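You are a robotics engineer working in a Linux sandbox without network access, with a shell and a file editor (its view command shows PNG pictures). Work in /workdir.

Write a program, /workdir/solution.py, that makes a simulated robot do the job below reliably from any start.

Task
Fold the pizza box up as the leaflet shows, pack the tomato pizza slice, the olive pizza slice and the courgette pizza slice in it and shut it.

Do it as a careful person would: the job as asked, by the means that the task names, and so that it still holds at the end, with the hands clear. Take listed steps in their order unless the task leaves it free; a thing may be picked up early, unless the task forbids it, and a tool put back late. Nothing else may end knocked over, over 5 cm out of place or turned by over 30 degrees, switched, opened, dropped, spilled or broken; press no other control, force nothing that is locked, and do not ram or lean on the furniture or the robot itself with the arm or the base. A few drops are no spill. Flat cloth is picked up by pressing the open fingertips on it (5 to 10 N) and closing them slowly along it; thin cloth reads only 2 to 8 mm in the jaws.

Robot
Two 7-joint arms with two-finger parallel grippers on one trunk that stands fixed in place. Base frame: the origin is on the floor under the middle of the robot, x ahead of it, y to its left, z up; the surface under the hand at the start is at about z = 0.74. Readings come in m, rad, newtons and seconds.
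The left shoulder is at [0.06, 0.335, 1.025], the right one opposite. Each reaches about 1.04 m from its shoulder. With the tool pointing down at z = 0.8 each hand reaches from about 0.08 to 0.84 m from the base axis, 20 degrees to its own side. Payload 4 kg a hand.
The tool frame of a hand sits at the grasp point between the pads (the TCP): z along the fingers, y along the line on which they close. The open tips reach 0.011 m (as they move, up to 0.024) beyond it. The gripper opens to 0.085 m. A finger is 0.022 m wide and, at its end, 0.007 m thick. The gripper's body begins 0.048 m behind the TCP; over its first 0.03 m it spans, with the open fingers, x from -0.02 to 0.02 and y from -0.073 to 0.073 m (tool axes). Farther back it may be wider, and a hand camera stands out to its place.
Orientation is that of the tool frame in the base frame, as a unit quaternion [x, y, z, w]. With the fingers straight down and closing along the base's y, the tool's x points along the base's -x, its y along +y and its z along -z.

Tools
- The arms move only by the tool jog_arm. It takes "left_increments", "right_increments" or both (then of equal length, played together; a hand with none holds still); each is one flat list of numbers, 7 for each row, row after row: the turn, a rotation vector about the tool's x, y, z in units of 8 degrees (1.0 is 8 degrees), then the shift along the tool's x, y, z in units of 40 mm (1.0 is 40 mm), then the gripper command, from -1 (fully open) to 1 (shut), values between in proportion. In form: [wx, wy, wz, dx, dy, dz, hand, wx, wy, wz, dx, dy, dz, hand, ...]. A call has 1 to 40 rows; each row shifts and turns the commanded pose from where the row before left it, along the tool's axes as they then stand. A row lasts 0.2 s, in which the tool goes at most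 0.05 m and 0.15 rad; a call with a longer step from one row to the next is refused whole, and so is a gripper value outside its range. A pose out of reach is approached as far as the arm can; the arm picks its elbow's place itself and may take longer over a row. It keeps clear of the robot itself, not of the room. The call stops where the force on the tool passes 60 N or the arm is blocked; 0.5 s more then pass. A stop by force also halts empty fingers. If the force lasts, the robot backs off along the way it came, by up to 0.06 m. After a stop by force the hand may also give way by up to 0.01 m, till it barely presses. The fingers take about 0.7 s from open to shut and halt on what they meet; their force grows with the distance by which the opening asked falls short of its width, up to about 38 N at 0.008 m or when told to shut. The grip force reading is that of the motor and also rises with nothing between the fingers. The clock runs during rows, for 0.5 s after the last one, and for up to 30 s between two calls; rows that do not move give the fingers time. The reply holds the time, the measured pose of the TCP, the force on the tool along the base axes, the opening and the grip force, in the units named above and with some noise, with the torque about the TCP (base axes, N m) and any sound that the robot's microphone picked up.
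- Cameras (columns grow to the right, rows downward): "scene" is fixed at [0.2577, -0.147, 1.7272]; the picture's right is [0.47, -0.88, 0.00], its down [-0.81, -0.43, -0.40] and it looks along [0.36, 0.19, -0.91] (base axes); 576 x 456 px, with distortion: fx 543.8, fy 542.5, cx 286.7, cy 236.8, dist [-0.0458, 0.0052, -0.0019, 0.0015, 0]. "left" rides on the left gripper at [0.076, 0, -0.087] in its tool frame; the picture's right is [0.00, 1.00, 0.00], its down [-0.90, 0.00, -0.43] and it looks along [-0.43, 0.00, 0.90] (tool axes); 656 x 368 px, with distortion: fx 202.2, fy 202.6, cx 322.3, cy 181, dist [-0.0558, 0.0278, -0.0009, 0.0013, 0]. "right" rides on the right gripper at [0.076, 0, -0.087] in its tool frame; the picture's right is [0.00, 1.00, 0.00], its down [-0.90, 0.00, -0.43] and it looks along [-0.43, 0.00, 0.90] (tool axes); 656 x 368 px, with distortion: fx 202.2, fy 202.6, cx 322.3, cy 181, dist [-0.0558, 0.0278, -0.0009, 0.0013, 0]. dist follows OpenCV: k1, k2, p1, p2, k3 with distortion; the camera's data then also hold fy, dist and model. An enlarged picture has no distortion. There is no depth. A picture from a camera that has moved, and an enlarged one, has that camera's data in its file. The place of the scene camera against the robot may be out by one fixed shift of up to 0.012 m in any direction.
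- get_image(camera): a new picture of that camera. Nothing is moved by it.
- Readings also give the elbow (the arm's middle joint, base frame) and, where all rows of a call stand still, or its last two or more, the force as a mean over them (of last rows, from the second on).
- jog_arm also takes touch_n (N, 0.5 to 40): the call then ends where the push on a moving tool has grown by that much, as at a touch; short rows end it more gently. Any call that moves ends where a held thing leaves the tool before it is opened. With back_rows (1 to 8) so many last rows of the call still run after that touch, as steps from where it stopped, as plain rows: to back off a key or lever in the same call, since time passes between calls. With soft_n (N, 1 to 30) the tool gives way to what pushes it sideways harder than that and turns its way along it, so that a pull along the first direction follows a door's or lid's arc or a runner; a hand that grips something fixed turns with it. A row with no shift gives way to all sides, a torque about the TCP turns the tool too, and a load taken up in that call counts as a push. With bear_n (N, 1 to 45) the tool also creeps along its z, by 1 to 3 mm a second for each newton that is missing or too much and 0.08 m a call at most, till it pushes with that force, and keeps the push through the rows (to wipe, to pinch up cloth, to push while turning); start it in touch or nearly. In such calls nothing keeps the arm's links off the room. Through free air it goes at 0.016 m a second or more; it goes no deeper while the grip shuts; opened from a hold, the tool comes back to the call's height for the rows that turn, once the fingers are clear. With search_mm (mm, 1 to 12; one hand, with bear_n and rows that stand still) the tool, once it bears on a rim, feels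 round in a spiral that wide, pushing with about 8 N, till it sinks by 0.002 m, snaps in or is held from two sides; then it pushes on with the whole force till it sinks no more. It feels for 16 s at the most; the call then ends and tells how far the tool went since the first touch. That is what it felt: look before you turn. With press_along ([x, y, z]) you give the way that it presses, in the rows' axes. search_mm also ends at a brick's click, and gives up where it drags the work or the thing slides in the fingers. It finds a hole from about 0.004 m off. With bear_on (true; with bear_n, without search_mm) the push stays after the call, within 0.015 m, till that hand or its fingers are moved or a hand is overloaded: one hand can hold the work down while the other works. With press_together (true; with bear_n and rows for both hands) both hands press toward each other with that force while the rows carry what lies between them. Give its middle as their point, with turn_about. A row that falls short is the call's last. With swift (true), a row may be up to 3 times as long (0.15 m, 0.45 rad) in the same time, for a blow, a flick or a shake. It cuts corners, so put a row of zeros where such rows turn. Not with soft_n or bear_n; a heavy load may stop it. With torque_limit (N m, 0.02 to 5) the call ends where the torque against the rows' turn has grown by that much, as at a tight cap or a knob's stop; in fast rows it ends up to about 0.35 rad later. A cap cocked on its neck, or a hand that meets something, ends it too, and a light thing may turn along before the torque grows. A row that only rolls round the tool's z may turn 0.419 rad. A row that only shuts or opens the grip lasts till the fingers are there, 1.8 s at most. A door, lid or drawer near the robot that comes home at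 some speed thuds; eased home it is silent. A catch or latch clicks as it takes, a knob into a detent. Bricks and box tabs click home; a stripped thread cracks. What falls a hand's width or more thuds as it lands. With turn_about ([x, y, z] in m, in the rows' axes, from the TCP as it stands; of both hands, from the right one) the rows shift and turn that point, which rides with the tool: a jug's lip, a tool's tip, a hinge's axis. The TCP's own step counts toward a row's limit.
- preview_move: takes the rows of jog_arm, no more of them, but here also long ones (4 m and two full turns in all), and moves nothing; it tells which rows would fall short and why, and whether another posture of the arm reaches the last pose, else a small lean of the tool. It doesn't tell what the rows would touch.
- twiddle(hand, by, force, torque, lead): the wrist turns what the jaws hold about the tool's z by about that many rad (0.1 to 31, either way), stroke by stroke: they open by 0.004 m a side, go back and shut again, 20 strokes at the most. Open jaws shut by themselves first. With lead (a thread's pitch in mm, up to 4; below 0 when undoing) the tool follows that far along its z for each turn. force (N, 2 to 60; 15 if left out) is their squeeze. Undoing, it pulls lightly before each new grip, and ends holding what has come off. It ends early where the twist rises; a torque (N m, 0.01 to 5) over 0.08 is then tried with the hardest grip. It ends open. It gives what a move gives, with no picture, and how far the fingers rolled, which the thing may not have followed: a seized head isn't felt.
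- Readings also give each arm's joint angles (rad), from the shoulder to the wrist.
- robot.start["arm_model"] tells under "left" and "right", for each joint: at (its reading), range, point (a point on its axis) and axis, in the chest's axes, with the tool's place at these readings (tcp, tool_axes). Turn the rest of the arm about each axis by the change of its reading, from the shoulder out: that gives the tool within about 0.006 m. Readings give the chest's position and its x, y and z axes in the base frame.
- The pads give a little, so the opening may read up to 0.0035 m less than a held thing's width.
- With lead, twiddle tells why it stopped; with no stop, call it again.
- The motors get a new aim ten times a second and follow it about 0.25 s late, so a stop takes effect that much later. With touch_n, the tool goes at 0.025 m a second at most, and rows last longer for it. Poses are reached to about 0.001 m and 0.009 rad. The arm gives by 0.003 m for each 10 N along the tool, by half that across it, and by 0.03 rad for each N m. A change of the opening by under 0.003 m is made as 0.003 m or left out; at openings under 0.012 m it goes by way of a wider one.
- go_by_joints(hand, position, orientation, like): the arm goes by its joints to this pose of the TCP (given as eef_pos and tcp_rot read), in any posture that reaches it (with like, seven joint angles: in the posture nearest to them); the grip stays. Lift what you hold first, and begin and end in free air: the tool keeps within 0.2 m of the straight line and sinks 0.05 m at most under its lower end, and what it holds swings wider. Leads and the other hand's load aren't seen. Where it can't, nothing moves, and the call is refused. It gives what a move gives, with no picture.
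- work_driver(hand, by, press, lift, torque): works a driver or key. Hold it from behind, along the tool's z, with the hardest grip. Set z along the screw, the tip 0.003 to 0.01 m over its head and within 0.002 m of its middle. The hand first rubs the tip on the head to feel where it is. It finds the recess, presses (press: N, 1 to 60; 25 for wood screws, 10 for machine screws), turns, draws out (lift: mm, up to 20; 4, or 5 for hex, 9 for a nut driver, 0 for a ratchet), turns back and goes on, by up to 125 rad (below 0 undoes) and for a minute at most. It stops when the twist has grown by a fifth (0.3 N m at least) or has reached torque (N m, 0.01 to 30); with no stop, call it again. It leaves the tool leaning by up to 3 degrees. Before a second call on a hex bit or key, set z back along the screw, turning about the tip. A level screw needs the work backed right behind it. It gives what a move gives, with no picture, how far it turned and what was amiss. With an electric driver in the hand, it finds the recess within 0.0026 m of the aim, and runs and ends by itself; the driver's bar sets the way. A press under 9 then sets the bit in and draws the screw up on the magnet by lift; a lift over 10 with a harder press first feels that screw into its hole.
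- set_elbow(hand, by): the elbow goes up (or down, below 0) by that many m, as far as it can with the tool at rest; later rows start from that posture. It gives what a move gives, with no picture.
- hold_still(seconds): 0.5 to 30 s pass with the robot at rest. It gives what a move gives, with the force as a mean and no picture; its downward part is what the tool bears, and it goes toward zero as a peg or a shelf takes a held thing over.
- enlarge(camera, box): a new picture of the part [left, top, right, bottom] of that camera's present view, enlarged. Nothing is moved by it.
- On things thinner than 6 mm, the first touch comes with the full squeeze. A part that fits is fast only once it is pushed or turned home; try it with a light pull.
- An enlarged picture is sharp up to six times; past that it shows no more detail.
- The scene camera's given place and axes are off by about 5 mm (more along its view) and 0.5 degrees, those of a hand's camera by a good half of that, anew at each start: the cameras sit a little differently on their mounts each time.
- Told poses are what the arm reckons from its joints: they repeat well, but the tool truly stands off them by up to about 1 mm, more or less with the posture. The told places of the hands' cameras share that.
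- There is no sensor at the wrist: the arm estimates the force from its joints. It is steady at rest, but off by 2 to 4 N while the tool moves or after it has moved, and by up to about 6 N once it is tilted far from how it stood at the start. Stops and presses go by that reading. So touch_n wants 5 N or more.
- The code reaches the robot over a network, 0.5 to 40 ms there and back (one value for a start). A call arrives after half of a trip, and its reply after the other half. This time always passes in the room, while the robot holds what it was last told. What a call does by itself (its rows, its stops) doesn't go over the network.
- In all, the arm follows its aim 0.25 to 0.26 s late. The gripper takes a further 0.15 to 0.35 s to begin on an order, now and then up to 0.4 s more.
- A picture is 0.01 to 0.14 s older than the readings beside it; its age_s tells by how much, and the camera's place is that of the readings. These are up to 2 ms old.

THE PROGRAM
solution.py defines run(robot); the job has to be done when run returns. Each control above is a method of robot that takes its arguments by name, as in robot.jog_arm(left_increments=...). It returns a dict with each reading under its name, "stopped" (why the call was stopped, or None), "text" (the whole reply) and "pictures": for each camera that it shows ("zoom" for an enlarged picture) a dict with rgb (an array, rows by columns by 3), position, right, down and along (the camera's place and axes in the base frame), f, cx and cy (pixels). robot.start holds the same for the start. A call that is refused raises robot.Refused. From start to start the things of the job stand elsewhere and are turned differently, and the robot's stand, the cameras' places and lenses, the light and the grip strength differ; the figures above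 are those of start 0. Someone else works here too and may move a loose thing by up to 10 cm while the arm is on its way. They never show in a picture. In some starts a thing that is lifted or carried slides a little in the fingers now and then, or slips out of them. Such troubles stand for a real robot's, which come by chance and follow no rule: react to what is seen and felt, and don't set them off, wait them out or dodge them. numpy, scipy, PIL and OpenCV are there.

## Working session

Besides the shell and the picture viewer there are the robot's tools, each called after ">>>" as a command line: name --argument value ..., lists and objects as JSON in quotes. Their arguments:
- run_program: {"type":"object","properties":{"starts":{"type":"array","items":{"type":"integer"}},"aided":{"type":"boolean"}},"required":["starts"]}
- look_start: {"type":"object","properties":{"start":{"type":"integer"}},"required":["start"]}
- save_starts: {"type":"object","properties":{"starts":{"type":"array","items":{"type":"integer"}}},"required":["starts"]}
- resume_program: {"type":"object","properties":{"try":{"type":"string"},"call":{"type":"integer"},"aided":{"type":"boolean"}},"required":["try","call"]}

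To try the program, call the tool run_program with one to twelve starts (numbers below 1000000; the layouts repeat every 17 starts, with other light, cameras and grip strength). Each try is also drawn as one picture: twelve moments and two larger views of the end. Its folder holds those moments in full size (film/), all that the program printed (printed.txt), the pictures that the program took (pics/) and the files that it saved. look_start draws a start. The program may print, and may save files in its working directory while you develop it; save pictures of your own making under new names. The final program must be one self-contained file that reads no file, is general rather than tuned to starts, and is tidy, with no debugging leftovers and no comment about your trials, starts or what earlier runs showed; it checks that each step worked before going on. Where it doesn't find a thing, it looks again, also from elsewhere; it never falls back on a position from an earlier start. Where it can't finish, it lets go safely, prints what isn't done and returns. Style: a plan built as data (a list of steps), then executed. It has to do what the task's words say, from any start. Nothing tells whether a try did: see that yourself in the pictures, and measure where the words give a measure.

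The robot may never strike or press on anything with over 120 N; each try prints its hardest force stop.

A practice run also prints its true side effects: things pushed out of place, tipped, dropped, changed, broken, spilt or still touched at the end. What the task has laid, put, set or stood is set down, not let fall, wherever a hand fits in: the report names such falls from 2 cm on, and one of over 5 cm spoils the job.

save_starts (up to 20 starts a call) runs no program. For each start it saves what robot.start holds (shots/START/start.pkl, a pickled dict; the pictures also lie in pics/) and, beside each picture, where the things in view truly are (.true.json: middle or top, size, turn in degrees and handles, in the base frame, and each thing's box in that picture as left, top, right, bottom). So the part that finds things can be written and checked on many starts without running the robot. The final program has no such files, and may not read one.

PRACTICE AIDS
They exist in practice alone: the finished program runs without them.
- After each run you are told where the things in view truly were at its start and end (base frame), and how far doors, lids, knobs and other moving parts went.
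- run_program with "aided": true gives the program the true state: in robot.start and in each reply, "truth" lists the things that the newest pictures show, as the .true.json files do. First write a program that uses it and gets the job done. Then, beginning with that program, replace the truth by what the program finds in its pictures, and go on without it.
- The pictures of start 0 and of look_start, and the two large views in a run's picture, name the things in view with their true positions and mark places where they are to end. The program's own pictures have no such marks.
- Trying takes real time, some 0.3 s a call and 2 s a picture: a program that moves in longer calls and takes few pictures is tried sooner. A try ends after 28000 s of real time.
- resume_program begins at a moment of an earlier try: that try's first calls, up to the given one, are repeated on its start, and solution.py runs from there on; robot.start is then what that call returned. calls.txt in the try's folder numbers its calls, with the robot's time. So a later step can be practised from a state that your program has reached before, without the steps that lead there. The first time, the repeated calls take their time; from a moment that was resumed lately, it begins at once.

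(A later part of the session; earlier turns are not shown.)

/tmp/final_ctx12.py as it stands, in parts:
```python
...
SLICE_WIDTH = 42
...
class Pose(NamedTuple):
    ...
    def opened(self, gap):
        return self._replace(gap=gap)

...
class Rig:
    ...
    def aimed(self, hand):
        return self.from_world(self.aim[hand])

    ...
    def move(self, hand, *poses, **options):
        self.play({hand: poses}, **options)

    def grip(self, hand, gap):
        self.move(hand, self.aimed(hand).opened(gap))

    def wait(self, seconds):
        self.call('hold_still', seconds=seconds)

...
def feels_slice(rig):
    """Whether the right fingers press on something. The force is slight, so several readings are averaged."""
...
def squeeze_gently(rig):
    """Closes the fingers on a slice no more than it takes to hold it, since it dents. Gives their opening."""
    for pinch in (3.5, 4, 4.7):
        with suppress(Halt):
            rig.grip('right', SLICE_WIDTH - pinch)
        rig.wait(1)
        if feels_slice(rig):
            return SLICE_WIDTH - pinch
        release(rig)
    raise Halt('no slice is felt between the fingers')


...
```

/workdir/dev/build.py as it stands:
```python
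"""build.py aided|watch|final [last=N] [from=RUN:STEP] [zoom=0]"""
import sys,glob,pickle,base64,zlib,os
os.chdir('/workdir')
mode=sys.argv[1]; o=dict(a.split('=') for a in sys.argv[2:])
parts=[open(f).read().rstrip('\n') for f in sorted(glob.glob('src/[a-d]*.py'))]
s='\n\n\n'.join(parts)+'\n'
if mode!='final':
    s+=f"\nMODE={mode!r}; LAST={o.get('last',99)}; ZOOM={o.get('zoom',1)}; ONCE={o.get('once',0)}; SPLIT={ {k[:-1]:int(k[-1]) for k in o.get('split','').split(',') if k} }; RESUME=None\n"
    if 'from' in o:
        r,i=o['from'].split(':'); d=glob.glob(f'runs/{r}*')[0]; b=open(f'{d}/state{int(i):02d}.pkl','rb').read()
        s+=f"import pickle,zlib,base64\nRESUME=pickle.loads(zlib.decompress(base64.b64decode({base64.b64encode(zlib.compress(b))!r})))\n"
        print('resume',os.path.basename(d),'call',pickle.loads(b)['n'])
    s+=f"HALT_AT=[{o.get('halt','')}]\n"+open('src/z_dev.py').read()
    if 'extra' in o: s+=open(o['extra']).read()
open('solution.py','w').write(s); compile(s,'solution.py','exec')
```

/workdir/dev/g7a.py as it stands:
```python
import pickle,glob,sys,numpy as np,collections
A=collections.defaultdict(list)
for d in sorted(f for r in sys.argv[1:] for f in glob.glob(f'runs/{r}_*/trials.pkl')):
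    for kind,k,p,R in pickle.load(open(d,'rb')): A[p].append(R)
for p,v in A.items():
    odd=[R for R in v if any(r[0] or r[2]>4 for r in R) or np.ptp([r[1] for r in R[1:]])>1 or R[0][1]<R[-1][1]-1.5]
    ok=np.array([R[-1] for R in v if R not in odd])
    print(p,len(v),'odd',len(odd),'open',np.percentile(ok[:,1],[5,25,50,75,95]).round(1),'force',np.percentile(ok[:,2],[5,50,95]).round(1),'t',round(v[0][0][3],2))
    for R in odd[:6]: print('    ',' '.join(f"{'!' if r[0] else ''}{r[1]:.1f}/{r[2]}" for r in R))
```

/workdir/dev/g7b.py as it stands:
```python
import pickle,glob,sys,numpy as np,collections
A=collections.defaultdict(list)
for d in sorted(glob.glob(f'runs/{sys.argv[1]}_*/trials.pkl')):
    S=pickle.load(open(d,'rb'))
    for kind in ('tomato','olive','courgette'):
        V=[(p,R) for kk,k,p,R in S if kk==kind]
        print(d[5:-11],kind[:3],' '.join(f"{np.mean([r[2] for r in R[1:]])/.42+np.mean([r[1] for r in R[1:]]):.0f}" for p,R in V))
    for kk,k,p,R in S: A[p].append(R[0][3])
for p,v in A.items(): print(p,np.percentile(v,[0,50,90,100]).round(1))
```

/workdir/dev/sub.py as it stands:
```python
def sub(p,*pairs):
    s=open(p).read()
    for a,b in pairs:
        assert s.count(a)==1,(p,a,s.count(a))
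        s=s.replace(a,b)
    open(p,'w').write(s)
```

>>> run_program --starts '[5,9,3,2052]' --aided true

```text
start 5: the program ran to its end; ended at 556 s after 445 calls; force stops 0; side effects: none; picture: runs/091_start5/film.png
truly, at the start (base frame, m): pizza box middle [0.617, 0.17, 0.741], turned -30.0 degrees; tomato pizza slice middle [0.596, -0.093, 0.762], turned -169.0 degrees; pizza box inside top [0.618, 0.172, 0.743], turned -30.0 degrees; olive pizza slice middle [0.607, -0.17, 0.762], turned -175.0 degrees; courgette pizza slice middle [0.617, -0.247, 0.762], turned -176.0 degrees; pizza board middle [0.607, -0.17, 0.746], turned -172.0 degrees; pizza box left side middle [0.515, 0.228, 0.741], turned to 0.0 degrees (shut 90.0, open 0.0); pizza box left front ear middle [0.462, 0.135, 0.741], turned to -0.0 degrees (shut 90.0, open 0.0); pizza box left back ear middle [0.568, 0.321, 0.741], turned to 0.0 degrees (shut 90.0, open 0.0); pizza box front wall middle [0.564, 0.077, 0.741], turned to -0.0 degrees (shut 90.0, open 0.0); pizza box wall top middle [0.55, 0.052, 0.741], turned to -0.0 degrees (shut 90.0, open 0.0); pizza box back wall middle [0.67, 0.263, 0.741], turned to -0.0 degrees (shut 90.0, open 0.0); pizza box inner wall middle [0.536, 0.027, 0.741], turned to -0.0 degrees (shut 90.0, open 0.0); pizza box right side middle [0.719, 0.112, 0.741], turned to 0.0 degrees (shut 90.0, open 0.0); pizza box left lid wing middle [0.63, 0.408, 0.741], turned to 0.0 degrees (shut 90.0, open 0.0); pizza box right front ear middle [0.666, 0.019, 0.741], turned to -0.0 degrees (shut 90.0, open 0.0)
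truly, at the end (base frame, m): pizza box middle [0.617, 0.17, 0.741], turned -30.0 degrees; tomato pizza slice middle [0.596, -0.093, 0.762], turned -169.0 degrees; pizza box inside top [0.618, 0.172, 0.743], turned -30.0 degrees; olive pizza slice middle [0.606, -0.169, 0.762], turned -175.0 degrees; courgette pizza slice middle [0.613, -0.248, 0.762], turned -176.0 degrees; pizza board middle [0.607, -0.17, 0.746], turned -172.0 degrees; pizza box right front ear middle [0.666, 0.019, 0.741], turned to -0.0 degrees (shut 90.0, open 0.0); pizza box left side middle [0.515, 0.228, 0.741], turned to 0.0 degrees (shut 90.0, open 0.0); pizza box inner wall middle [0.536, 0.027, 0.741], turned to -0.0 degrees (shut 90.0, open 0.0); pizza box left front ear middle [0.462, 0.135, 0.741], turned to -0.0 degrees (shut 90.0, open 0.0); pizza box wall top middle [0.55, 0.052, 0.741], turned to -0.0 degrees (shut 90.0, open 0.0); pizza box left back ear middle [0.568, 0.321, 0.741], turned to 0.0 degrees (shut 90.0, open 0.0); pizza box front wall middle [0.564, 0.077, 0.741], turned to -0.0 degrees (shut 90.0, open 0.0); pizza box back wall middle [0.67, 0.263, 0.741], turned to -0.0 degrees (shut 90.0, open 0.0); pizza box right side middle [0.719, 0.112, 0.741], turned to 0.0 degrees (shut 90.0, open 0.0); pizza box left lid wing middle [0.63, 0.408, 0.741], turned to 0.0 degrees (shut 90.0, open 0.0)
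truly, parts that move: pizza box left side turns from 90 (shut) to 0 (open) degrees: 0 at the start, 0 to 0 on the way, 0 at the end; pizza box left front ear turns from 90 (shut) to 0 (open) degrees: -0 at the start, -0 to -0 on the way, -0 at the end; pizza box left back ear turns from 90 (shut) to 0 (open) degrees: 0 at the start, 0 to 0 on the way, 0 at the end; pizza box front wall turns from 90 (shut) to 0 (open) degrees: -0 at the start, -0 to -0 on the way, -0 at the end; pizza box wall top turns from 90 (shut) to 0 (open) degrees: -0 at the start, -0 to -0 on the way, -0 at the end; pizza box back wall turns from 90 (shut) to 0 (open) degrees: -0 at the start, -0 to -0 on the way, -0 at the end; pizza box inner wall turns from 90 (shut) to 0 (open) degrees: -0 at the start, -0 to -0 on the way, -0 at the end; pizza box right side turns from 90 (shut) to 0 (open) degrees: 0 at the start, 0 to 0 on the way, 0 at the end

start 9: the program ran to its end; ended at 558 s after 445 calls; force stops 0; side effects: none; picture: runs/091_start9/film.png
truly, at the start (base frame, m): pizza box middle [0.557, 0.192, 0.741], turned -17.0 degrees; tomato pizza slice middle [0.415, -0.247, 0.762], turned -28.0 degrees; pizza box inside top [0.557, 0.193, 0.743], turned -17.0 degrees; olive pizza slice middle [0.455, -0.18, 0.762], turned -34.0 degrees; courgette pizza slice middle [0.495, -0.113, 0.762], turned -34.0 degrees; pizza board middle [0.455, -0.18, 0.746], turned -31.0 degrees; pizza box left side middle [0.444, 0.225, 0.741], turned to 0.0 degrees (shut 90.0, open 0.0); pizza box left front ear middle [0.414, 0.122, 0.741], turned to -0.0 degrees (shut 90.0, open 0.0); pizza box left back ear middle [0.475, 0.327, 0.741], turned to 0.0 degrees (shut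 90.0, open 0.0); pizza box front wall middle [0.526, 0.089, 0.741], turned to -0.0 degrees (shut 90.0, open 0.0); pizza box wall top middle [0.518, 0.061, 0.741], turned to -0.0 degrees (shut 90.0, open 0.0); pizza box inner wall middle [0.51, 0.034, 0.741], turned to -0.0 degrees (shut 90.0, open 0.0); pizza box back wall middle [0.587, 0.295, 0.741], turned to -0.0 degrees (shut 90.0, open 0.0); pizza box left lid wing middle [0.515, 0.426, 0.741], turned to 0.0 degrees (shut 90.0, open 0.0); pizza box right side middle [0.669, 0.158, 0.741], turned to 0.0 degrees (shut 90.0, open 0.0); pizza box right front ear middle [0.638, 0.055, 0.741], turned to -0.0 degrees (shut 90.0, open 0.0)
truly, at the end (base frame, m): pizza box middle [0.557, 0.192, 0.741], turned -17.0 degrees; tomato pizza slice middle [0.413, -0.246, 0.762], turned -28.0 degrees; pizza box inside top [0.557, 0.193, 0.743], turned -17.0 degrees; olive pizza slice middle [0.45, -0.178, 0.762], turned -34.0 degrees; courgette pizza slice middle [0.495, -0.115, 0.762], turned -34.0 degrees; pizza board middle [0.455, -0.18, 0.746], turned -31.0 degrees; pizza box inner wall middle [0.51, 0.034, 0.741], turned to -0.0 degrees (shut 90.0, open 0.0); pizza box wall top middle [0.518, 0.061, 0.741], turned to -0.0 degrees (shut 90.0, open 0.0); pizza box front wall middle [0.526, 0.089, 0.741], turned to -0.0 degrees (shut 90.0, open 0.0); pizza box right front ear middle [0.638, 0.055, 0.741], turned to -0.0 degrees (shut 90.0, open 0.0); pizza box left front ear middle [0.414, 0.122, 0.741], turned to -0.0 degrees (shut 90.0, open 0.0); pizza box left side middle [0.444, 0.225, 0.741], turned to 0.0 degrees (shut 90.0, open 0.0); pizza box right side middle [0.669, 0.158, 0.741], turned to 0.0 degrees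 (shut 90.0, open 0.0); pizza box left back ear middle [0.475, 0.327, 0.741], turned to 0.0 degrees (shut 90.0, open 0.0); pizza box back wall middle [0.587, 0.295, 0.741], turned to -0.0 degrees (shut 90.0, open 0.0); box leaflet middle [0.826, 0.122, 0.873], turned -96.0 degrees
truly, parts that move: pizza box left side turns from 90 (shut) to 0 (open) degrees: 0 at the start, 0 to 0 on the way, 0 at the end; pizza box left front ear turns from 90 (shut) to 0 (open) degrees: -0 at the start, -0 to -0 on the way, -0 at the end; pizza box left back ear turns from 90 (shut) to 0 (open) degrees: 0 at the start, 0 to 0 on the way, 0 at the end; pizza box front wall turns from 90 (shut) to 0 (open) degrees: -0 at the start, -0 to -0 on the way, -0 at the end; pizza box wall top turns from 90 (shut) to 0 (open) degrees: -0 at the start, -0 to -0 on the way, -0 at the end; pizza box inner wall turns from 90 (shut) to 0 (open) degrees: -0 at the start, -0 to -0 on the way, -0 at the end; pizza box back wall turns from 90 (shut) to 0 (open) degrees: -0 at the start, -0 to -0 on the way, -0 at the end; pizza box left lid wing turns from 90 (shut) to 0 (open) degrees: 0 at the start, 0 to 0 on the way, 0 at the end

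start 3: the program ran to its end; ended at 559 s after 445 calls; force stops 0; side effects: none; picture: runs/091_start3/film.png
truly, at the start (base frame, m): pizza box middle [0.494, 0.223, 0.741], turned 25.0 degrees; tomato pizza slice middle [0.466, -0.178, 0.762], turned -35.0 degrees; pizza box inside top [0.493, 0.224, 0.743], turned 25.0 degrees; olive pizza slice middle [0.513, -0.116, 0.762], turned -41.0 degrees; courgette pizza slice middle [0.561, -0.054, 0.762], turned -41.0 degrees; pizza box back wall middle [0.449, 0.32, 0.741], turned to -0.0 degrees (shut 90.0, open 0.0); pizza box front wall middle [0.538, 0.125, 0.741], turned to -0.0 degrees (shut 90.0, open 0.0); pizza box right side middle [0.6, 0.271, 0.741], turned to -0.0 degrees (shut 90.0, open 0.0); pizza box left side middle [0.387, 0.174, 0.741], turned to 0.0 degrees (shut 90.0, open 0.0); pizza box wall top middle [0.55, 0.099, 0.741], turned to -0.0 degrees (shut 90.0, open 0.0); pizza box right back ear middle [0.556, 0.368, 0.741], turned to 0.0 degrees (shut 90.0, open 0.0); pizza box left back ear middle [0.343, 0.271, 0.741], turned to 0.0 degrees (shut 90.0, open 0.0); pizza box right front ear middle [0.645, 0.174, 0.741], turned to -0.0 degrees (shut 90.0, open 0.0); pizza box left front ear middle [0.432, 0.076, 0.741], turned to -0.0 degrees (shut 90.0, open 0.0); pizza box inner wall middle [0.562, 0.073, 0.741], turned to -0.0 degrees (shut 90.0, open 0.0); pizza box lid middle [0.407, 0.413, 0.741], turned to -0.0 degrees (shut 90.0, open 0.0)
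truly, at the end (base frame, m): pizza box middle [0.494, 0.223, 0.741], turned 25.0 degrees; tomato pizza slice middle [0.464, -0.177, 0.762], turned -35.0 degrees; pizza box inside top [0.493, 0.224, 0.743], turned 25.0 degrees; olive pizza slice middle [0.513, -0.115, 0.762], turned -41.0 degrees; courgette pizza slice middle [0.559, -0.052, 0.762], turned -41.0 degrees; pizza board middle [0.513, -0.116, 0.746], turned -38.0 degrees; pizza box inner wall middle [0.562, 0.073, 0.741], turned to -0.0 degrees (shut 90.0, open 0.0); pizza box wall top middle [0.55, 0.099, 0.741], turned to -0.0 degrees (shut 90.0, open 0.0); pizza box front wall middle [0.538, 0.125, 0.741], turned to -0.0 degrees (shut 90.0, open 0.0); pizza box left front ear middle [0.432, 0.076, 0.741], turned to -0.0 degrees (shut 90.0, open 0.0); pizza box back wall middle [0.449, 0.32, 0.741], turned to -0.0 degrees (shut 90.0, open 0.0); pizza box right side middle [0.6, 0.271, 0.741], turned to -0.0 degrees (shut 90.0, open 0.0); pizza box left side middle [0.387, 0.174, 0.741], turned to 0.0 degrees (shut 90.0, open 0.0); pizza box right front ear middle [0.645, 0.174, 0.741], turned to -0.0 degrees (shut 90.0, open 0.0); pizza box right back ear middle [0.556, 0.368, 0.741], turned to 0.0 degrees (shut 90.0, open 0.0); pizza box left back ear middle [0.343, 0.271, 0.741], turned to 0.0 degrees (shut 90.0, open 0.0)
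truly, parts that move: pizza box back wall turns from 90 (shut) to 0 (open) degrees: -0 at the start, -0 to -0 on the way, -0 at the end; pizza box front wall turns from 90 (shut) to 0 (open) degrees: -0 at the start, -0 to -0 on the way, -0 at the end; pizza box right side turns from 90 (shut) to 0 (open) degrees: -0 at the start, -0 to -0 on the way, -0 at the end; pizza box left side turns from 90 (shut) to 0 (open) degrees: 0 at the start, 0 to 0 on the way, 0 at the end; pizza box wall top turns from 90 (shut) to 0 (open) degrees: -0 at the start, -0 to -0 on the way, -0 at the end; pizza box right back ear turns from 90 (shut) to 0 (open) degrees: 0 at the start, 0 to 0 on the way, 0 at the end; pizza box left back ear turns from 90 (shut) to 0 (open) degrees: 0 at the start, 0 to 0 on the way, 0 at the end; pizza box right front ear turns from 90 (shut) to 0 (open) degrees: -0 at the start, -0 to -0 on the way, -0 at the end

start 2052: the program ran to its end; ended at 586 s after 445 calls; force stops 0; side effects: none; picture: runs/091_start2052/film.png
truly, at the start (base frame, m): pizza box middle [0.636, 0.193, 0.741], turned 19.0 degrees; tomato pizza slice middle [0.658, -0.135, 0.762], turned -179.0 degrees; pizza box inside top [0.635, 0.195, 0.743], turned 19.0 degrees; olive pizza slice middle [0.655, -0.213, 0.762], turned 175.0 degrees; courgette pizza slice middle [0.653, -0.291, 0.762], turned 175.0 degrees; pizza box left side middle [0.525, 0.155, 0.741], turned to 0.0 degrees (shut 90.0, open 0.0); pizza box left back ear middle [0.49, 0.256, 0.741], turned to 0.0 degrees (shut 90.0, open 0.0); pizza board middle [0.655, -0.213, 0.746], turned 178.0 degrees; pizza box left front ear middle [0.56, 0.053, 0.741], turned to -0.0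 degrees (shut 90.0, open 0.0); pizza box left lid wing middle [0.465, 0.359, 0.741], turned to 0.0 degrees (shut 90.0, open 0.0); pizza box back wall middle [0.601, 0.294, 0.741], turned to -0.0 degrees (shut 90.0, open 0.0); pizza box front wall middle [0.671, 0.092, 0.741], turned to -0.0 degrees (shut 90.0, open 0.0); pizza box wall top middle [0.68, 0.064, 0.741], turned to -0.0 degrees (shut 90.0, open 0.0); pizza box lid middle [0.567, 0.391, 0.741], turned to 0.0 degrees (shut 90.0, open 0.0); pizza box inner wall middle [0.69, 0.037, 0.741], turned to -0.0 degrees (shut 90.0, open 0.0); pizza box right side middle [0.746, 0.231, 0.741], turned to 0.0 degrees (shut 90.0, open 0.0)
truly, at the end (base frame, m): pizza box middle [0.636, 0.193, 0.741], turned 19.0 degrees; tomato pizza slice middle [0.66, -0.136, 0.762], turned -179.0 degrees; pizza box inside top [0.635, 0.195, 0.743], turned 19.0 degrees; olive pizza slice middle [0.651, -0.212, 0.762], turned 175.0 degrees; courgette pizza slice middle [0.646, -0.291, 0.762], turned 175.0 degrees; pizza board middle [0.655, -0.213, 0.746], turned 178.0 degrees; pizza box left side middle [0.525, 0.155, 0.741], turned to 0.0 degrees (shut 90.0, open 0.0); pizza box left back ear middle [0.49, 0.256, 0.741], turned to 0.0 degrees (shut 90.0, open 0.0); pizza box left front ear middle [0.56, 0.053, 0.741], turned to -0.0 degrees (shut 90.0, open 0.0); pizza box inner wall middle [0.69, 0.037, 0.741], turned to -0.0 degrees (shut 90.0, open 0.0); pizza box left lid wing middle [0.465, 0.359, 0.741], turned to 0.0 degrees (shut 90.0, open 0.0); pizza box back wall middle [0.601, 0.294, 0.741], turned to -0.0 degrees (shut 90.0, open 0.0); pizza box wall top middle [0.68, 0.064, 0.741], turned to -0.0 degrees (shut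 90.0, open 0.0); pizza box front wall middle [0.671, 0.092, 0.741], turned to -0.0 degrees (shut 90.0, open 0.0); pizza box lid middle [0.567, 0.391, 0.741], turned to 0.0 degrees (shut 90.0, open 0.0); pizza box right side middle [0.746, 0.231, 0.741], turned to 0.0 degrees (shut 90.0, open 0.0)
truly, parts that move: pizza box left side turns from 90 (shut) to 0 (open) degrees: 0 at the start, 0 to 0 on the way, 0 at the end; pizza box left back ear turns from 90 (shut) to 0 (open) degrees: 0 at the start, 0 to 0 on the way, 0 at the end; pizza box left front ear turns from 90 (shut) to 0 (open) degrees: -0 at the start, -0 to -0 on the way, -0 at the end; pizza box left lid wing turns from 90 (shut) to 0 (open) degrees: 0 at the start, 0 to 0 on the way, 0 at the end; pizza box back wall turns from 90 (shut) to 0 (open) degrees: -0 at the start, -0 to -0 on the way, -0 at the end; pizza box front wall turns from 90 (shut) to 0 (open) degrees: -0 at the start, -0 to -0 on the way, -0 at the end; pizza box wall top turns from 90 (shut) to 0 (open) degrees: -0 at the start, -0 to -0 on the way, -0 at the end; pizza box lid turns from 90 (shut) to 0 (open) degrees: 0 at the start, 0 to 0 on the way, 0 at the end
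```

```bash
cd /workdir; cp /tmp/final_ctx12.py solution.py; python3 dev/g7a.py 091; python3 dev/g7b.py 091
```

```text
(60, (38.5, 39.4)) 72 odd 0 open [38.7 38.7 38.7 39.3 39.5] force [0.7 1.1 1.9] t 1.6
(60, (38.0, 39.0)) 72 odd 0 open [38.4 38.4 38.7 38.7 39.3] force [0.7 1.4 2.1] t 1.6
(60, (38.5, 39.7)) 72 odd 1 open [38.7 38.7 39.2 39.3 39.6] force [0.6 1.2 1.8] t 1.7
     41.5/0.6 49.9/0.1 40.3/0.7 40.3/1.0
(60, (38.5, 39.1)) 72 odd 2 open [38.7 38.7 39.1 39.3 39.5] force [0.5 1.2 2.1] t 1.7
     40.8/1.6 45.1/0.0 39.7/1.3 39.7/1.0
     40.0/9.7 39.2/0.2 38.7/1.1 38.7/0.7
091_start2052 tom 42 42 42 41 42 41 41 42 41 41 43 42 42 41 41 42 41 42 42 42 41 41 42 42
091_start2052 oli 42 42 41 42 42 42 42 41 43 42 41 42 42 42 42 42 42 42 41 43 42 42 42 42
091_start2052 cou 42 42 41 42 42 43 42 42 42 42 41 42 42 42 41 42 41 42 42 41 42 41 42 42
091_start3 tom 41 42 42 41 41 42 42 41 43 41 42 42 41 41 42 42 41 42 42 42 41 42 42 42
091_start3 oli 41 41 42 42 42 42 43 41 41 40 41 41 42 42 43 41 41 42 42 42 41 42 42 42
091_start3 cou 42 42 42 42 41 43 41 41 40 42 42 41 42 41 42 42 42 42 41 42 43 42 41 42
091_start5 tom 42 42 42 42 42 42 42 42 42 42 42 41 42 41 41 41 41 42 41 42 42 42 42 42
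091_start5 oli 41 42 42 43 42 41 42 42 41 42 42 42 42 42 42 41 41 41 42 42 42 43 41 42
091_start5 cou 41 42 42 41 42 42 42 42 42 41 41 41 42 42 42 41 42 42 41 42 42 42 41 42
091_start9 tom 43 43 43 43 43 43 45 42 42 43 43 42 42 43 42 43 42 43 43 44 43 43 43 43
091_start9 oli 43 42 43 43 43 43 42 43 42 42 43 43 42 43 43 43 43 43 43 43 43 43 43 42
091_start9 cou 43 43 43 43 42 43 43 43 42 43 43 44 42 42 42 41 41 41 41 42 43 41 41 42
(60, (38.5, 39.4)) [1.5 1.6 1.8 2.7]
(60, (38.0, 39.0)) [1.5 1.6 1.8 2.5]
(60, (38.5, 39.7)) [1.5 1.6 1.8 3. ]
(60, (38.5, 39.1)) [1.5 1.6 1.8 2.5]
```

```bash
cd /workdir; python3 - <<'EOF'
exec(open('dev/sub.py').read())
sub('src/d_steps.py', ('''    """Closes the fingers on a slice no more than it takes to hold it, since it dents. Gives their opening."""
    for pinch in (3.5, 4, 4.7):
        with suppress(Halt):
            rig.grip('right', SLICE_WIDTH - pinch)
        rig.wait(1)
        if feels_slice(rig):
            return SLICE_WIDTH - pinch
''', '''    """Closes the fingers on a slice no more than it takes to hold it, since it dents. Gives the opening to keep.

    Fingers that stand a millimetre short of their order are driven on hard, so the order is eased once they are there.
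    """
    for pinch in (3.5, 4, 4.7):
        shut = rig.aimed('right').opened(SLICE_WIDTH - pinch)
        eased = shut.opened(shut.gap + 0.9)
        with suppress(Halt):
            rig.move('right', shut, eased)
        rig.wait(1)
        if feels_slice(rig):
            return eased.gap
'''))
EOF
awk 'length>120' src/[a-d]*.py; python3 dev/build.py final && diff /tmp/final_ctx12.py solution.py; cp solution.py /tmp/final_ctx13.py; python3 dev/mock.py 0 2>&1 | tail -3
```

```text
1607c1607,1610
<     """Closes the fingers on a slice no more than it takes to hold it, since it dents. Gives their opening."""
---
>     """Closes the fingers on a slice no more than it takes to hold it, since it dents. Gives the opening to keep.
> 
>     Fingers that stand a millimetre short of their order are driven on hard, so the order is eased once they are there.
>     """
1608a1612,1613
>         shut = rig.aimed('right').opened(SLICE_WIDTH - pinch)
>         eased = shut.opened(shut.gap + 0.9)
1610c1615
<             rig.grip('right', SLICE_WIDTH - pinch)
---
>             rig.move('right', shut, eased)
1613c1618
<             return SLICE_WIDTH - pinch
---
>             return eased.gap
 [14:56] [15:72] [17:74]   82 (10, 0) 0.2s   76 (10, 0) 0.2s   76 (10, 0) 0.3s0 258 calls 
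```

>>> run_program --starts '[2054,2055,2056,2057,2058,2059,2060,2061,2062,2063,2064,2065]'

```text
start 2054: the program ran to its end; ended at 728 s after 384 calls; force stops 0; side effects: none; picture: runs/092_start2054/film.png
truly, at the start (base frame, m): pizza box middle [0.599, 0.178, 0.741], turned 3.0 degrees; tomato pizza slice middle [0.504, -0.094, 0.762], turned -93.0 degrees; pizza box inside top [0.599, 0.18, 0.743], turned 3.0 degrees; olive pizza slice middle [0.582, -0.102, 0.762], turned -99.0 degrees; courgette pizza slice middle [0.659, -0.11, 0.762], turned -99.0 degrees; pizza board middle [0.582, -0.102, 0.746], turned -96.0 degrees; pizza box left back ear middle [0.475, 0.278, 0.741], turned to 0.0 degrees (shut 90.0, open 0.0); pizza box left side middle [0.482, 0.171, 0.741], turned to 0.0 degrees (shut 90.0, open 0.0); pizza box left lid wing middle [0.479, 0.384, 0.741], turned to 0.0 degrees (shut 90.0, open 0.0); pizza box back wall middle [0.592, 0.285, 0.741], turned to -0.0 degrees (shut 90.0, open 0.0); pizza box lid middle [0.586, 0.387, 0.741], turned to 0.0 degrees (shut 90.0, open 0.0); pizza box inner wall middle [0.609, 0.014, 0.741], turned to -0.0 degrees (shut 90.0, open 0.0); pizza box wall top middle [0.607, 0.042, 0.741], turned to -0.0 degrees (shut 90.0, open 0.0); pizza box left front ear middle [0.488, 0.064, 0.741], turned to -0.0 degrees (shut 90.0, open 0.0); pizza box front wall middle [0.605, 0.071, 0.741], turned to -0.0 degrees (shut 90.0, open 0.0); pizza box lid flap middle [0.58, 0.484, 0.741], turned to 0.0 degrees (shut 90.0, open 0.0)
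truly, at the end (base frame, m): pizza box wall top middle [0.521, 0.076, 0.792], turned to 92.1 degrees (shut 90.0, open 0.0); pizza box back wall middle [0.519, 0.238, 0.767], turned to 87.5 degrees (shut 90.0, open 0.0); pizza box lid middle [0.52, 0.162, 0.792], turned to 92.6 degrees (shut 90.0, open 0.0); pizza box front wall middle [0.521, 0.073, 0.767], turned to 89.4 degrees (shut 90.0, open 0.0); pizza box inner wall middle [0.521, 0.08, 0.767], turned to 87.1 degrees (shut 90.0, open 0.0); pizza box lid flap middle [0.521, 0.085, 0.771], turned to 87.0 degrees (shut 90.0, open 0.0); pizza board middle [0.582, -0.102, 0.746], turned -96.0 degrees; pizza box left lid wing middle [0.434, 0.158, 0.773], turned to 93.6 degrees (shut 90.0, open 0.0); pizza box right lid wing middle [0.606, 0.16, 0.773], turned to 92.8 degrees (shut 90.0, open 0.0); pizza box left side middle [0.428, 0.154, 0.767], turned to 89.8 degrees (shut 90.0, open 0.0); pizza box right side middle [0.611, 0.156, 0.767], turned to 90.8 degrees (shut 90.0, open 0.0); box leaflet middle [0.852, 0.286, 0.873], turned -92.0 degrees
truly, parts that move: pizza box left back ear turns from 90 (shut) to 0 (open) degrees: 0 at the start, -73.3 to 171.9 on the way, 89.5 at the end; pizza box left side turns from 90 (shut) to 0 (open) degrees: 0 at the start, 0 to 159.3 on the way, 89.8 at the end; pizza box left lid wing turns from 90 (shut) to 0 (open) degrees: 0 at the start, 0 to 159 on the way, 93.6 at the end; pizza box back wall turns from 90 (shut) to 0 (open) degrees: -0 at the start, -0.2 to 90.5 on the way, 87.5 at the end; pizza box lid turns from 90 (shut) to 0 (open) degrees: 0 at the start, 0 to 92.6 on the way, 92.6 at the end; pizza box inner wall turns from 90 (shut) to 0 (open) degrees: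 -0 at the start, -0 to 137.3 on the way, 87.1 at the end; pizza box wall top turns from 90 (shut) to 0 (open) degrees: -0 at the start, -0 to 94 on the way, 92.1 at the end; pizza box left front ear turns from 90 (shut) to 0 (open) degrees: -0 at the start, -73.3 to 168.5 on the way, 89.6 at the end

start 2055: the program ran to its end; ended at 736 s after 373 calls; force stops 0; side effects: none; picture: runs/092_start2055/film.png
truly, at the start (base frame, m): pizza box middle [0.567, 0.169, 0.741], turned 19.0 degrees; tomato pizza slice middle [0.562, -0.281, 0.762], turned 1.0 degrees; pizza box inside top [0.567, 0.17, 0.743], turned 19.0 degrees; olive pizza slice middle [0.564, -0.203, 0.762], turned -5.0 degrees; courgette pizza slice middle [0.567, -0.126, 0.762], turned -5.0 degrees; pizza box back wall middle [0.532, 0.27, 0.741], turned to -0.0 degrees (shut 90.0, open 0.0); pizza box left back ear middle [0.422, 0.231, 0.741], turned to 0.0 degrees (shut 90.0, open 0.0); pizza box left side middle [0.456, 0.13, 0.741], turned to 0.0 degrees (shut 90.0, open 0.0); pizza box lid middle [0.499, 0.366, 0.741], turned to 0.0 degrees (shut 90.0, open 0.0); pizza box left lid wing middle [0.397, 0.335, 0.741], turned to 0.0 degrees (shut 90.0, open 0.0); pizza box right back ear middle [0.643, 0.308, 0.741], turned to 0.0 degrees (shut 90.0, open 0.0); pizza box front wall middle [0.602, 0.067, 0.741], turned to -0.0 degrees (shut 90.0, open 0.0); pizza box right side middle [0.678, 0.207, 0.741], turned to 0.0 degrees (shut 90.0, open 0.0); pizza box left front ear middle [0.492, 0.029, 0.741], turned to -0.0 degrees (shut 90.0, open 0.0); pizza box wall top middle [0.612, 0.04, 0.741], turned to -0.0 degrees (shut 90.0, open 0.0); pizza box right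 lid wing middle [0.598, 0.404, 0.741], turned to 0.0 degrees (shut 90.0, open 0.0)
truly, at the end (base frame, m): pizza box wall top middle [0.537, 0.071, 0.792], turned to 92.8 degrees (shut 90.0, open 0.0); pizza box back wall middle [0.533, 0.232, 0.767], turned to 87.6 degrees (shut 90.0, open 0.0); pizza box lid middle [0.535, 0.157, 0.791], turned to 93.3 degrees (shut 90.0, open 0.0); pizza box front wall middle [0.537, 0.068, 0.767], turned to 89.5 degrees (shut 90.0, open 0.0); pizza box inner wall middle [0.536, 0.075, 0.767], turned to 86.4 degrees (shut 90.0, open 0.0); pizza box lid flap middle [0.536, 0.079, 0.769], turned to 86.4 degrees (shut 90.0, open 0.0); pizza box left lid wing middle [0.449, 0.152, 0.772], turned to 92.9 degrees (shut 90.0, open 0.0); pizza box right lid wing middle [0.621, 0.156, 0.772], turned to 93.1 degrees (shut 90.0, open 0.0); pizza box left side middle [0.443, 0.147, 0.767], turned to 89.9 degrees (shut 90.0, open 0.0); pizza box right side middle [0.626, 0.152, 0.767], turned to 90.7 degrees (shut 90.0, open 0.0); pizza board middle [0.564, -0.204, 0.746], turned -2.0 degrees; box leaflet middle [0.844, 0.175, 0.873], turned -89.0 degrees
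truly, parts that move: pizza box back wall turns from 90 (shut) to 0 (open) degrees: -0 at the start, -0.2 to 90.5 on the way, 87.6 at the end; pizza box left back ear turns from 90 (shut) to 0 (open) degrees: 0 at the start, -73.3 to 171.6 on the way, 89.5 at the end; pizza box left side turns from 90 (shut) to 0 (open) degrees: 0 at the start, 0 to 159.3 on the way, 89.9 at the end; pizza box lid turns from 90 (shut) to 0 (open) degrees: 0 at the start, 0 to 93.3 on the way, 93.3 at the end; pizza box left lid wing turns from 90 (shut) to 0 (open) degrees: 0 at the start, 0 to 157.5 on the way, 92.9 at the end; pizza box right back ear turns from 90 (shut) to 0 (open) degrees: 0 at the start, -69.6 to 171.5 on the way, 89.5 at the end; pizza box front wall turns from 90 (shut) to 0 (open) degrees: -0 at the start, -0 to 90.7 on the way, 89.5 at the end; pizza box right side turns from 90 (shut) to 0 (open) degrees: 0 at the start, 0 to 158.1 on the way, 90.7 at the end

start 2056: the program ran to its end; ended at 748 s after 383 calls; force stops 0; side effects: none; picture: runs/092_start2056/film.png
truly, at the start (base frame, m): pizza box middle [0.633, 0.184, 0.741], turned 6.0 degrees; tomato pizza slice middle [0.664, -0.223, 0.762], turned 5.0 degrees; pizza box inside top [0.633, 0.186, 0.743], turned 6.0 degrees; olive pizza slice middle [0.662, -0.145, 0.762], turned -1.0 degrees; courgette pizza slice middle [0.66, -0.068, 0.762], turned -2.0 degrees; pizza board middle [0.662, -0.145, 0.746], turned 1.0 degrees; pizza box left side middle [0.517, 0.173, 0.741], turned to 0.0 degrees (shut 90.0, open 0.0); pizza box left back ear middle [0.507, 0.279, 0.741], turned to 0.0 degrees (shut 90.0, open 0.0); pizza box left front ear middle [0.527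, 0.066, 0.741], turned to -0.0 degrees (shut 90.0, open 0.0); pizza box inner wall middle [0.649, 0.02, 0.741], turned to -0.0 degrees (shut 90.0, open 0.0); pizza box wall top middle [0.647, 0.049, 0.741], turned to -0.0 degrees (shut 90.0, open 0.0); pizza box left lid wing middle [0.507, 0.385, 0.741], turned to 0.0 degrees (shut 90.0, open 0.0); pizza box back wall middle [0.623, 0.291, 0.741], turned to -0.0 degrees (shut 90.0, open 0.0); pizza box front wall middle [0.644, 0.077, 0.741], turned to -0.0 degrees (shut 90.0, open 0.0); pizza box lid middle [0.613, 0.392, 0.741], turned to 0.0 degrees (shut 90.0, open 0.0)
truly, at the end (base frame, m): pizza box middle [0.561, 0.157, 0.741], turned 0.0 degrees; pizza box wall top middle [0.561, 0.079, 0.792], turned to 92.8 degrees (shut 90.0, open 0.0); pizza box back wall middle [0.561, 0.24, 0.767], turned to 87.5 degrees (shut 90.0, open 0.0); pizza box lid middle [0.561, 0.164, 0.792], turned to 92.7 degrees (shut 90.0, open 0.0); pizza box front wall middle [0.561, 0.076, 0.767], turned to 89.5 degrees (shut 90.0, open 0.0); pizza box inner wall middle [0.561, 0.083, 0.767], turned to 86.4 degrees (shut 90.0, open 0.0); pizza box lid flap middle [0.561, 0.087, 0.771], turned to 87.0 degrees (shut 90.0, open 0.0); pizza box left lid wing middle [0.475, 0.161, 0.773], turned to 93.0 degrees (shut 90.0, open 0.0); pizza box right lid wing middle [0.647, 0.161, 0.772], turned to 92.6 degrees (shut 90.0, open 0.0); pizza box right side middle [0.652, 0.157, 0.767], turned to 90.9 degrees (shut 90.0, open 0.0); pizza box left side middle [0.469, 0.157, 0.767], turned to 89.7 degrees (shut 90.0, open 0.0); pizza board middle [0.662, -0.145, 0.746], turned 1.0 degrees; box leaflet middle [0.943, 0.204, 0.873], turned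 -76.0 degrees
truly, parts that move: pizza box left side turns from 90 (shut) to 0 (open) degrees: 0 at the start, 0 to 159.3 on the way, 89.7 at the end; pizza box left back ear turns from 90 (shut) to 0 (open) degrees: 0 at the start, -73.2 to 171.8 on the way, 89.4 at the end; pizza box left front ear turns from 90 (shut) to 0 (open) degrees: -0 at the start, -73.3 to 167.3 on the way, 89.6 at the end; pizza box inner wall turns from 90 (shut) to 0 (open) degrees: -0 at the start, -0 to 137.4 on the way, 86.4 at the end; pizza box wall top turns from 90 (shut) to 0 (open) degrees: -0 at the start, -0 to 94.6 on the way, 92.8 at the end; pizza box left lid wing turns from 90 (shut) to 0 (open) degrees: 0 at the start, 0 to 157.5 on the way, 93 at the end; pizza box back wall turns from 90 (shut) to 0 (open) degrees: -0 at the start, -0.5 to 90.5 on the way, 87.5 at the end; pizza box front wall turns from 90 (shut) to 0 (open) degrees: -0 at the start, -0 to 90.7 on the way, 89.5 at the end

start 2057: the program ran to its end; ended at 756 s after 382 calls; force stops 0; side effects: none; picture: runs/092_start2057/film.png
truly, at the start (base frame, m): pizza box middle [0.581, 0.099, 0.741], turned -11.0 degrees; tomato pizza slice middle [0.662, -0.339, 0.762], turned -7.0 degrees; pizza box inside top [0.581, 0.101, 0.743], turned -11.0 degrees; olive pizza slice middle [0.676, -0.262, 0.762], turned -13.0 degrees; courgette pizza slice middle [0.69, -0.185, 0.762], turned -13.0 degrees; pizza box left side middle [0.466, 0.122, 0.741], turned to 0.0 degrees (shut 90.0, open 0.0); pizza box left front ear middle [0.445, 0.016, 0.741], turned to -0.0 degrees (shut 90.0, open 0.0); pizza board middle [0.676, -0.262, 0.746], turned -10.0 degrees; pizza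 box inner wall middle [0.549, -0.062, 0.741], turned to -0.0 degrees (shut 90.0, open 0.0); pizza box left back ear middle [0.487, 0.227, 0.741], turned to 0.0 degrees (shut 90.0, open 0.0); pizza box front wall middle [0.56, -0.006, 0.741], turned to -0.0 degrees (shut 90.0, open 0.0); pizza box wall top middle [0.554, -0.034, 0.741], turned to -0.0 degrees (shut 90.0, open 0.0); pizza box back wall middle [0.602, 0.204, 0.741], turned to -0.0 degrees (shut 90.0, open 0.0); pizza box right front ear middle [0.674, -0.029, 0.741], turned to -0.0 degrees (shut 90.0, open 0.0); pizza box left lid wing middle [0.517, 0.328, 0.741], turned to 0.0 degrees (shut 90.0, open 0.0); pizza box right side middle [0.696, 0.076, 0.741], turned to 0.0 degrees (shut 90.0, open 0.0)
truly, at the end (base frame, m): pizza box middle [0.516, 0.134, 0.741], turned 1.0 degrees; pizza box wall top middle [0.518, 0.056, 0.792], turned to 91.1 degrees (shut 90.0, open 0.0); pizza box back wall middle [0.514, 0.217, 0.767], turned to 87.6 degrees (shut 90.0, open 0.0); pizza box lid middle [0.516, 0.141, 0.792], turned to 93.0 degrees (shut 90.0, open 0.0); pizza box front wall middle [0.518, 0.052, 0.767], turned to 89.4 degrees (shut 90.0, open 0.0); pizza box inner wall middle [0.517, 0.059, 0.767], turned to 88.1 degrees (shut 90.0, open 0.0); pizza box lid flap middle [0.517, 0.064, 0.77], turned to 86.7 degrees (shut 90.0, open 0.0); pizza box right lid wing middle [0.602, 0.14, 0.772], turned to 92.6 degrees (shut 90.0, open 0.0); pizza box right side middle [0.607, 0.136, 0.767], turned to 90.3 degrees (shut 90.0, open 0.0); pizza box left side middle [0.424, 0.132, 0.767], turned to 89.8 degrees (shut 90.0, open 0.0); pizza board middle [0.676, -0.262, 0.746], turned -10.0 degrees; box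 leaflet middle [0.873, 0.135, 0.873], turned -100.0 degrees
truly, parts that move: pizza box left side turns from 90 (shut) to 0 (open) degrees: 0 at the start, 0 to 159.3 on the way, 89.8 at the end; pizza box left front ear turns from 90 (shut) to 0 (open) degrees: -0 at the start, -73.4 to 169 on the way, 89.6 at the end; pizza box inner wall turns from 90 (shut) to 0 (open) degrees: -0 at the start, -0 to 135.2 on the way, 88.1 at the end; pizza box left back ear turns from 90 (shut) to 0 (open) degrees: 0 at the start, -73.3 to 171.6 on the way, 89.5 at the end; pizza box front wall turns from 90 (shut) to 0 (open) degrees: -0 at the start, -0.1 to 90.7 on the way, 89.4 at the end; pizza box wall top turns from 90 (shut) to 0 (open) degrees: -0 at the start, -0 to 92.9 on the way, 91.1 at the end; pizza box back wall turns from 90 (shut) to 0 (open) degrees: -0 at the start, -0.1 to 90.5 on the way, 87.6 at the end; pizza box right front ear turns from 90 (shut) to 0 (open) degrees: -0 at the start, -68.4 to 165.3 on the way, 89.6 at the end

start 2058: the program ran to its end; ended at 741 s after 383 calls; force stops 0; side effects: none; picture: runs/092_start2058/film.png
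truly, at the start (base frame, m): pizza box middle [0.643, 0.27, 0.741], turned 4.0 degrees; tomato pizza slice middle [0.681, -0.099, 0.762], turned -112.0 degrees; pizza box inside top [0.643, 0.272, 0.743], turned 4.0 degrees; olive pizza slice middle [0.751, -0.133, 0.762], turned -118.0 degrees; courgette pizza slice middle [0.821, -0.166, 0.762], turned -119.0 degrees; pizza box left side middle [0.527, 0.262, 0.741], turned to 0.0 degrees (shut 90.0, open 0.0); pizza box left front ear middle [0.535, 0.155, 0.741], turned to -0.0 degrees (shut 90.0, open 0.0); pizza box left back ear middle [0.519, 0.368, 0.741], turned to 0.0 degrees (shut 90.0, open 0.0); pizza box front wall middle [0.651, 0.163, 0.741], turned to -0.0 degrees (shut 90.0, open 0.0); pizza box wall top middle [0.653, 0.134, 0.741], turned to -0.0 degrees (shut 90.0, open 0.0); pizza box back wall middle [0.636, 0.377, 0.741], turned to -0.0 degrees (shut 90.0, open 0.0); pizza box inner wall middle [0.655, 0.106, 0.741], turned to -0.0 degrees (shut 90.0, open 0.0); pizza board middle [0.751, -0.133, 0.746], turned -116.0 degrees; pizza box left lid wing middle [0.522, 0.474, 0.741], turned to 0.0 degrees (shut 90.0, open 0.0); pizza box right side middle [0.76, 0.279, 0.741], turned to 0.0 degrees (shut 90.0, open 0.0); pizza box lid middle [0.628, 0.479, 0.741], turned to 0.0 degrees (shut 90.0, open 0.0)
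truly, at the end (base frame, m): pizza box middle [0.559, 0.149, 0.741], turned 0.0 degrees; pizza box wall top middle [0.559, 0.07, 0.792], turned to 92.0 degrees (shut 90.0, open 0.0); pizza box back wall middle [0.559, 0.232, 0.767], turned to 87.5 degrees (shut 90.0, open 0.0); pizza box lid middle [0.559, 0.156, 0.792], turned to 92.5 degrees (shut 90.0, open 0.0); pizza box front wall middle [0.559, 0.067, 0.767], turned to 89.4 degrees (shut 90.0, open 0.0); pizza box lid flap middle [0.559, 0.079, 0.771], turned to 87.1 degrees (shut 90.0, open 0.0); pizza box inner wall middle [0.559, 0.074, 0.767], turned to 87.2 degrees (shut 90.0, open 0.0); pizza box left lid wing middle [0.473, 0.153, 0.773], turned to 92.8 degrees (shut 90.0, open 0.0); pizza box right lid wing middle [0.646, 0.153, 0.773], turned to 89.7 degrees (shut 90.0, open 0.0); pizza box right side middle [0.65, 0.149, 0.767], turned to 90.7 degrees (shut 90.0, open 0.0); pizza box left side middle [0.467, 0.149, 0.767], turned to 89.8 degrees (shut 90.0, open 0.0); pizza board middle [0.751, -0.133, 0.746], turned -116.0 degrees; box leaflet middle [0.901, 0.228, 0.873], turned -87.0 degrees
truly, parts that move: pizza box left side turns from 90 (shut) to 0 (open) degrees: 0 at the start, 0 to 159.2 on the way, 89.8 at the end; pizza box left front ear turns from 90 (shut) to 0 (open) degrees: -0 at the start, -72.9 to 167.9 on the way, 89.6 at the end; pizza box left back ear turns from 90 (shut) to 0 (open) degrees: 0 at the start, -72.9 to 171.3 on the way, 89.4 at the end; pizza box front wall turns from 90 (shut) to 0 (open) degrees: -0 at the start, -0 to 90.7 on the way, 89.4 at the end; pizza box wall top turns from 90 (shut) to 0 (open) degrees: -0 at the start, -0 to 93.9 on the way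, 92 at the end; pizza box back wall turns from 90 (shut) to 0 (open) degrees: -0 at the start, -0.3 to 90.5 on the way, 87.5 at the end; pizza box inner wall turns from 90 (shut) to 0 (open) degrees: -0 at the start, -0 to 136.4 on the way, 87.2 at the end; pizza box left lid wing turns from 90 (shut) to 0 (open) degrees: 0 at the start, 0 to 157 on the way, 92.8 at the end

start 2059: the program ran to its end; ended at 799 s after 396 calls; force stops 0; side effects: none; picture: runs/092_start2059/film.png
truly, at the start (base frame, m): pizza box middle [0.499, 0.014, 0.741], turned -8.0 degrees; tomato pizza slice middle [0.682, -0.265, 0.762], turned 130.0 degrees; pizza box inside top [0.499, 0.016, 0.743], turned -8.0 degrees; olive pizza slice middle [0.619, -0.312, 0.762], turned 124.0 degrees; courgette pizza slice middle [0.556, -0.358, 0.762], turned 123.0 degrees; pizza box left side middle [0.383, 0.03, 0.741], turned to 0.0 degrees (shut 90.0, open 0.0); pizza box left front ear middle [0.369, -0.077, 0.741], turned to -0.0 degrees (shut 90.0, open 0.0); pizza box left back ear middle [0.397, 0.136, 0.741], turned to 0.0 degrees (shut 90.0, open 0.0); pizza box front wall middle [0.485, -0.092, 0.741], turned to -0.0 degrees (shut 90.0, open 0.0); pizza box back wall middle [0.513, 0.121, 0.741], turned to -0.0 degrees (shut 90.0, open 0.0); pizza box wall top middle [0.481, -0.121, 0.741], turned to -0.0 degrees (shut 90.0, open 0.0); pizza board middle [0.619, -0.312, 0.746], turned 127.0 degrees; pizza box inner wall middle [0.477, -0.149, 0.741], turned to -0.0 degrees (shut 90.0, open 0.0); pizza box left lid wing middle [0.422, 0.239, 0.741], turned to 0.0 degrees (shut 90.0, open 0.0); pizza box right side middle [0.615, -0.001, 0.741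], turned to 0.0 degrees (shut 90.0, open 0.0); pizza box lid middle [0.527, 0.222, 0.741], turned to 0.0 degrees (shut 90.0, open 0.0)
truly, at the end (base frame, m): pizza box middle [0.519, 0.115, 0.741], turned -1.0 degrees; pizza box wall top middle [0.517, 0.036, 0.792], turned to 93.4 degrees (shut 90.0, open 0.0); pizza box back wall middle [0.52, 0.197, 0.767], turned to 87.6 degrees (shut 90.0, open 0.0); pizza box lid middle [0.519, 0.122, 0.791], turned to 93.2 degrees (shut 90.0, open 0.0); pizza box front wall middle [0.517, 0.033, 0.767], turned to 89.5 degrees (shut 90.0, open 0.0); pizza box inner wall middle [0.517, 0.04, 0.767], turned to 85.8 degrees (shut 90.0, open 0.0); pizza box lid flap middle [0.517, 0.044, 0.769], turned to 86.5 degrees (shut 90.0, open 0.0); pizza box left lid wing middle [0.433, 0.12, 0.772], turned to 92.7 degrees (shut 90.0, open 0.0); pizza box right lid wing middle [0.604, 0.117, 0.772], turned to 93.9 degrees (shut 90.0, open 0.0); pizza box left side middle [0.427, 0.116, 0.767], turned to 89.9 degrees (shut 90.0, open 0.0); pizza box right side middle [0.61, 0.113, 0.767], turned to 91.0 degrees (shut 90.0, open 0.0); pizza board middle [0.619, -0.312, 0.746], turned 127.0 degrees; box leaflet middle [0.828, 0.087, 0.873], turned -101.0 degrees
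truly, parts that move: pizza box left side turns from 90 (shut) to 0 (open) degrees: 0 at the start, 0 to 158.6 on the way, 89.9 at the end; pizza box left front ear turns from 90 (shut) to 0 (open) degrees: -0 at the start, -71.3 to 168.7 on the way, 89.6 at the end; pizza box left back ear turns from 90 (shut) to 0 (open) degrees: 0 at the start, -71.3 to 171.7 on the way, 89.5 at the end; pizza box front wall turns from 90 (shut) to 0 (open) degrees: -0 at the start, -0 to 90.7 on the way, 89.5 at the end; pizza box back wall turns from 90 (shut) to 0 (open) degrees: -0 at the start, -0.2 to 90.5 on the way, 87.6 at the end; pizza box wall top turns from 90 (shut) to 0 (open) degrees: -0 at the start, -0 to 94.9 on the way, 93.4 at the end; pizza box inner wall turns from 90 (shut) to 0 (open) degrees: -0 at the start, -0 to 136.1 on the way, 85.8 at the end; pizza box left lid wing turns from 90 (shut) to 0 (open) degrees: 0 at the start, 0 to 157.2 on the way, 92.7 at the end
crease the inner wall: the edge slips off the fingers

start 2060: the program ran to its end; ended at 754 s after 382 calls; force stops 0; side effects: none; picture: runs/092_start2060/film.png
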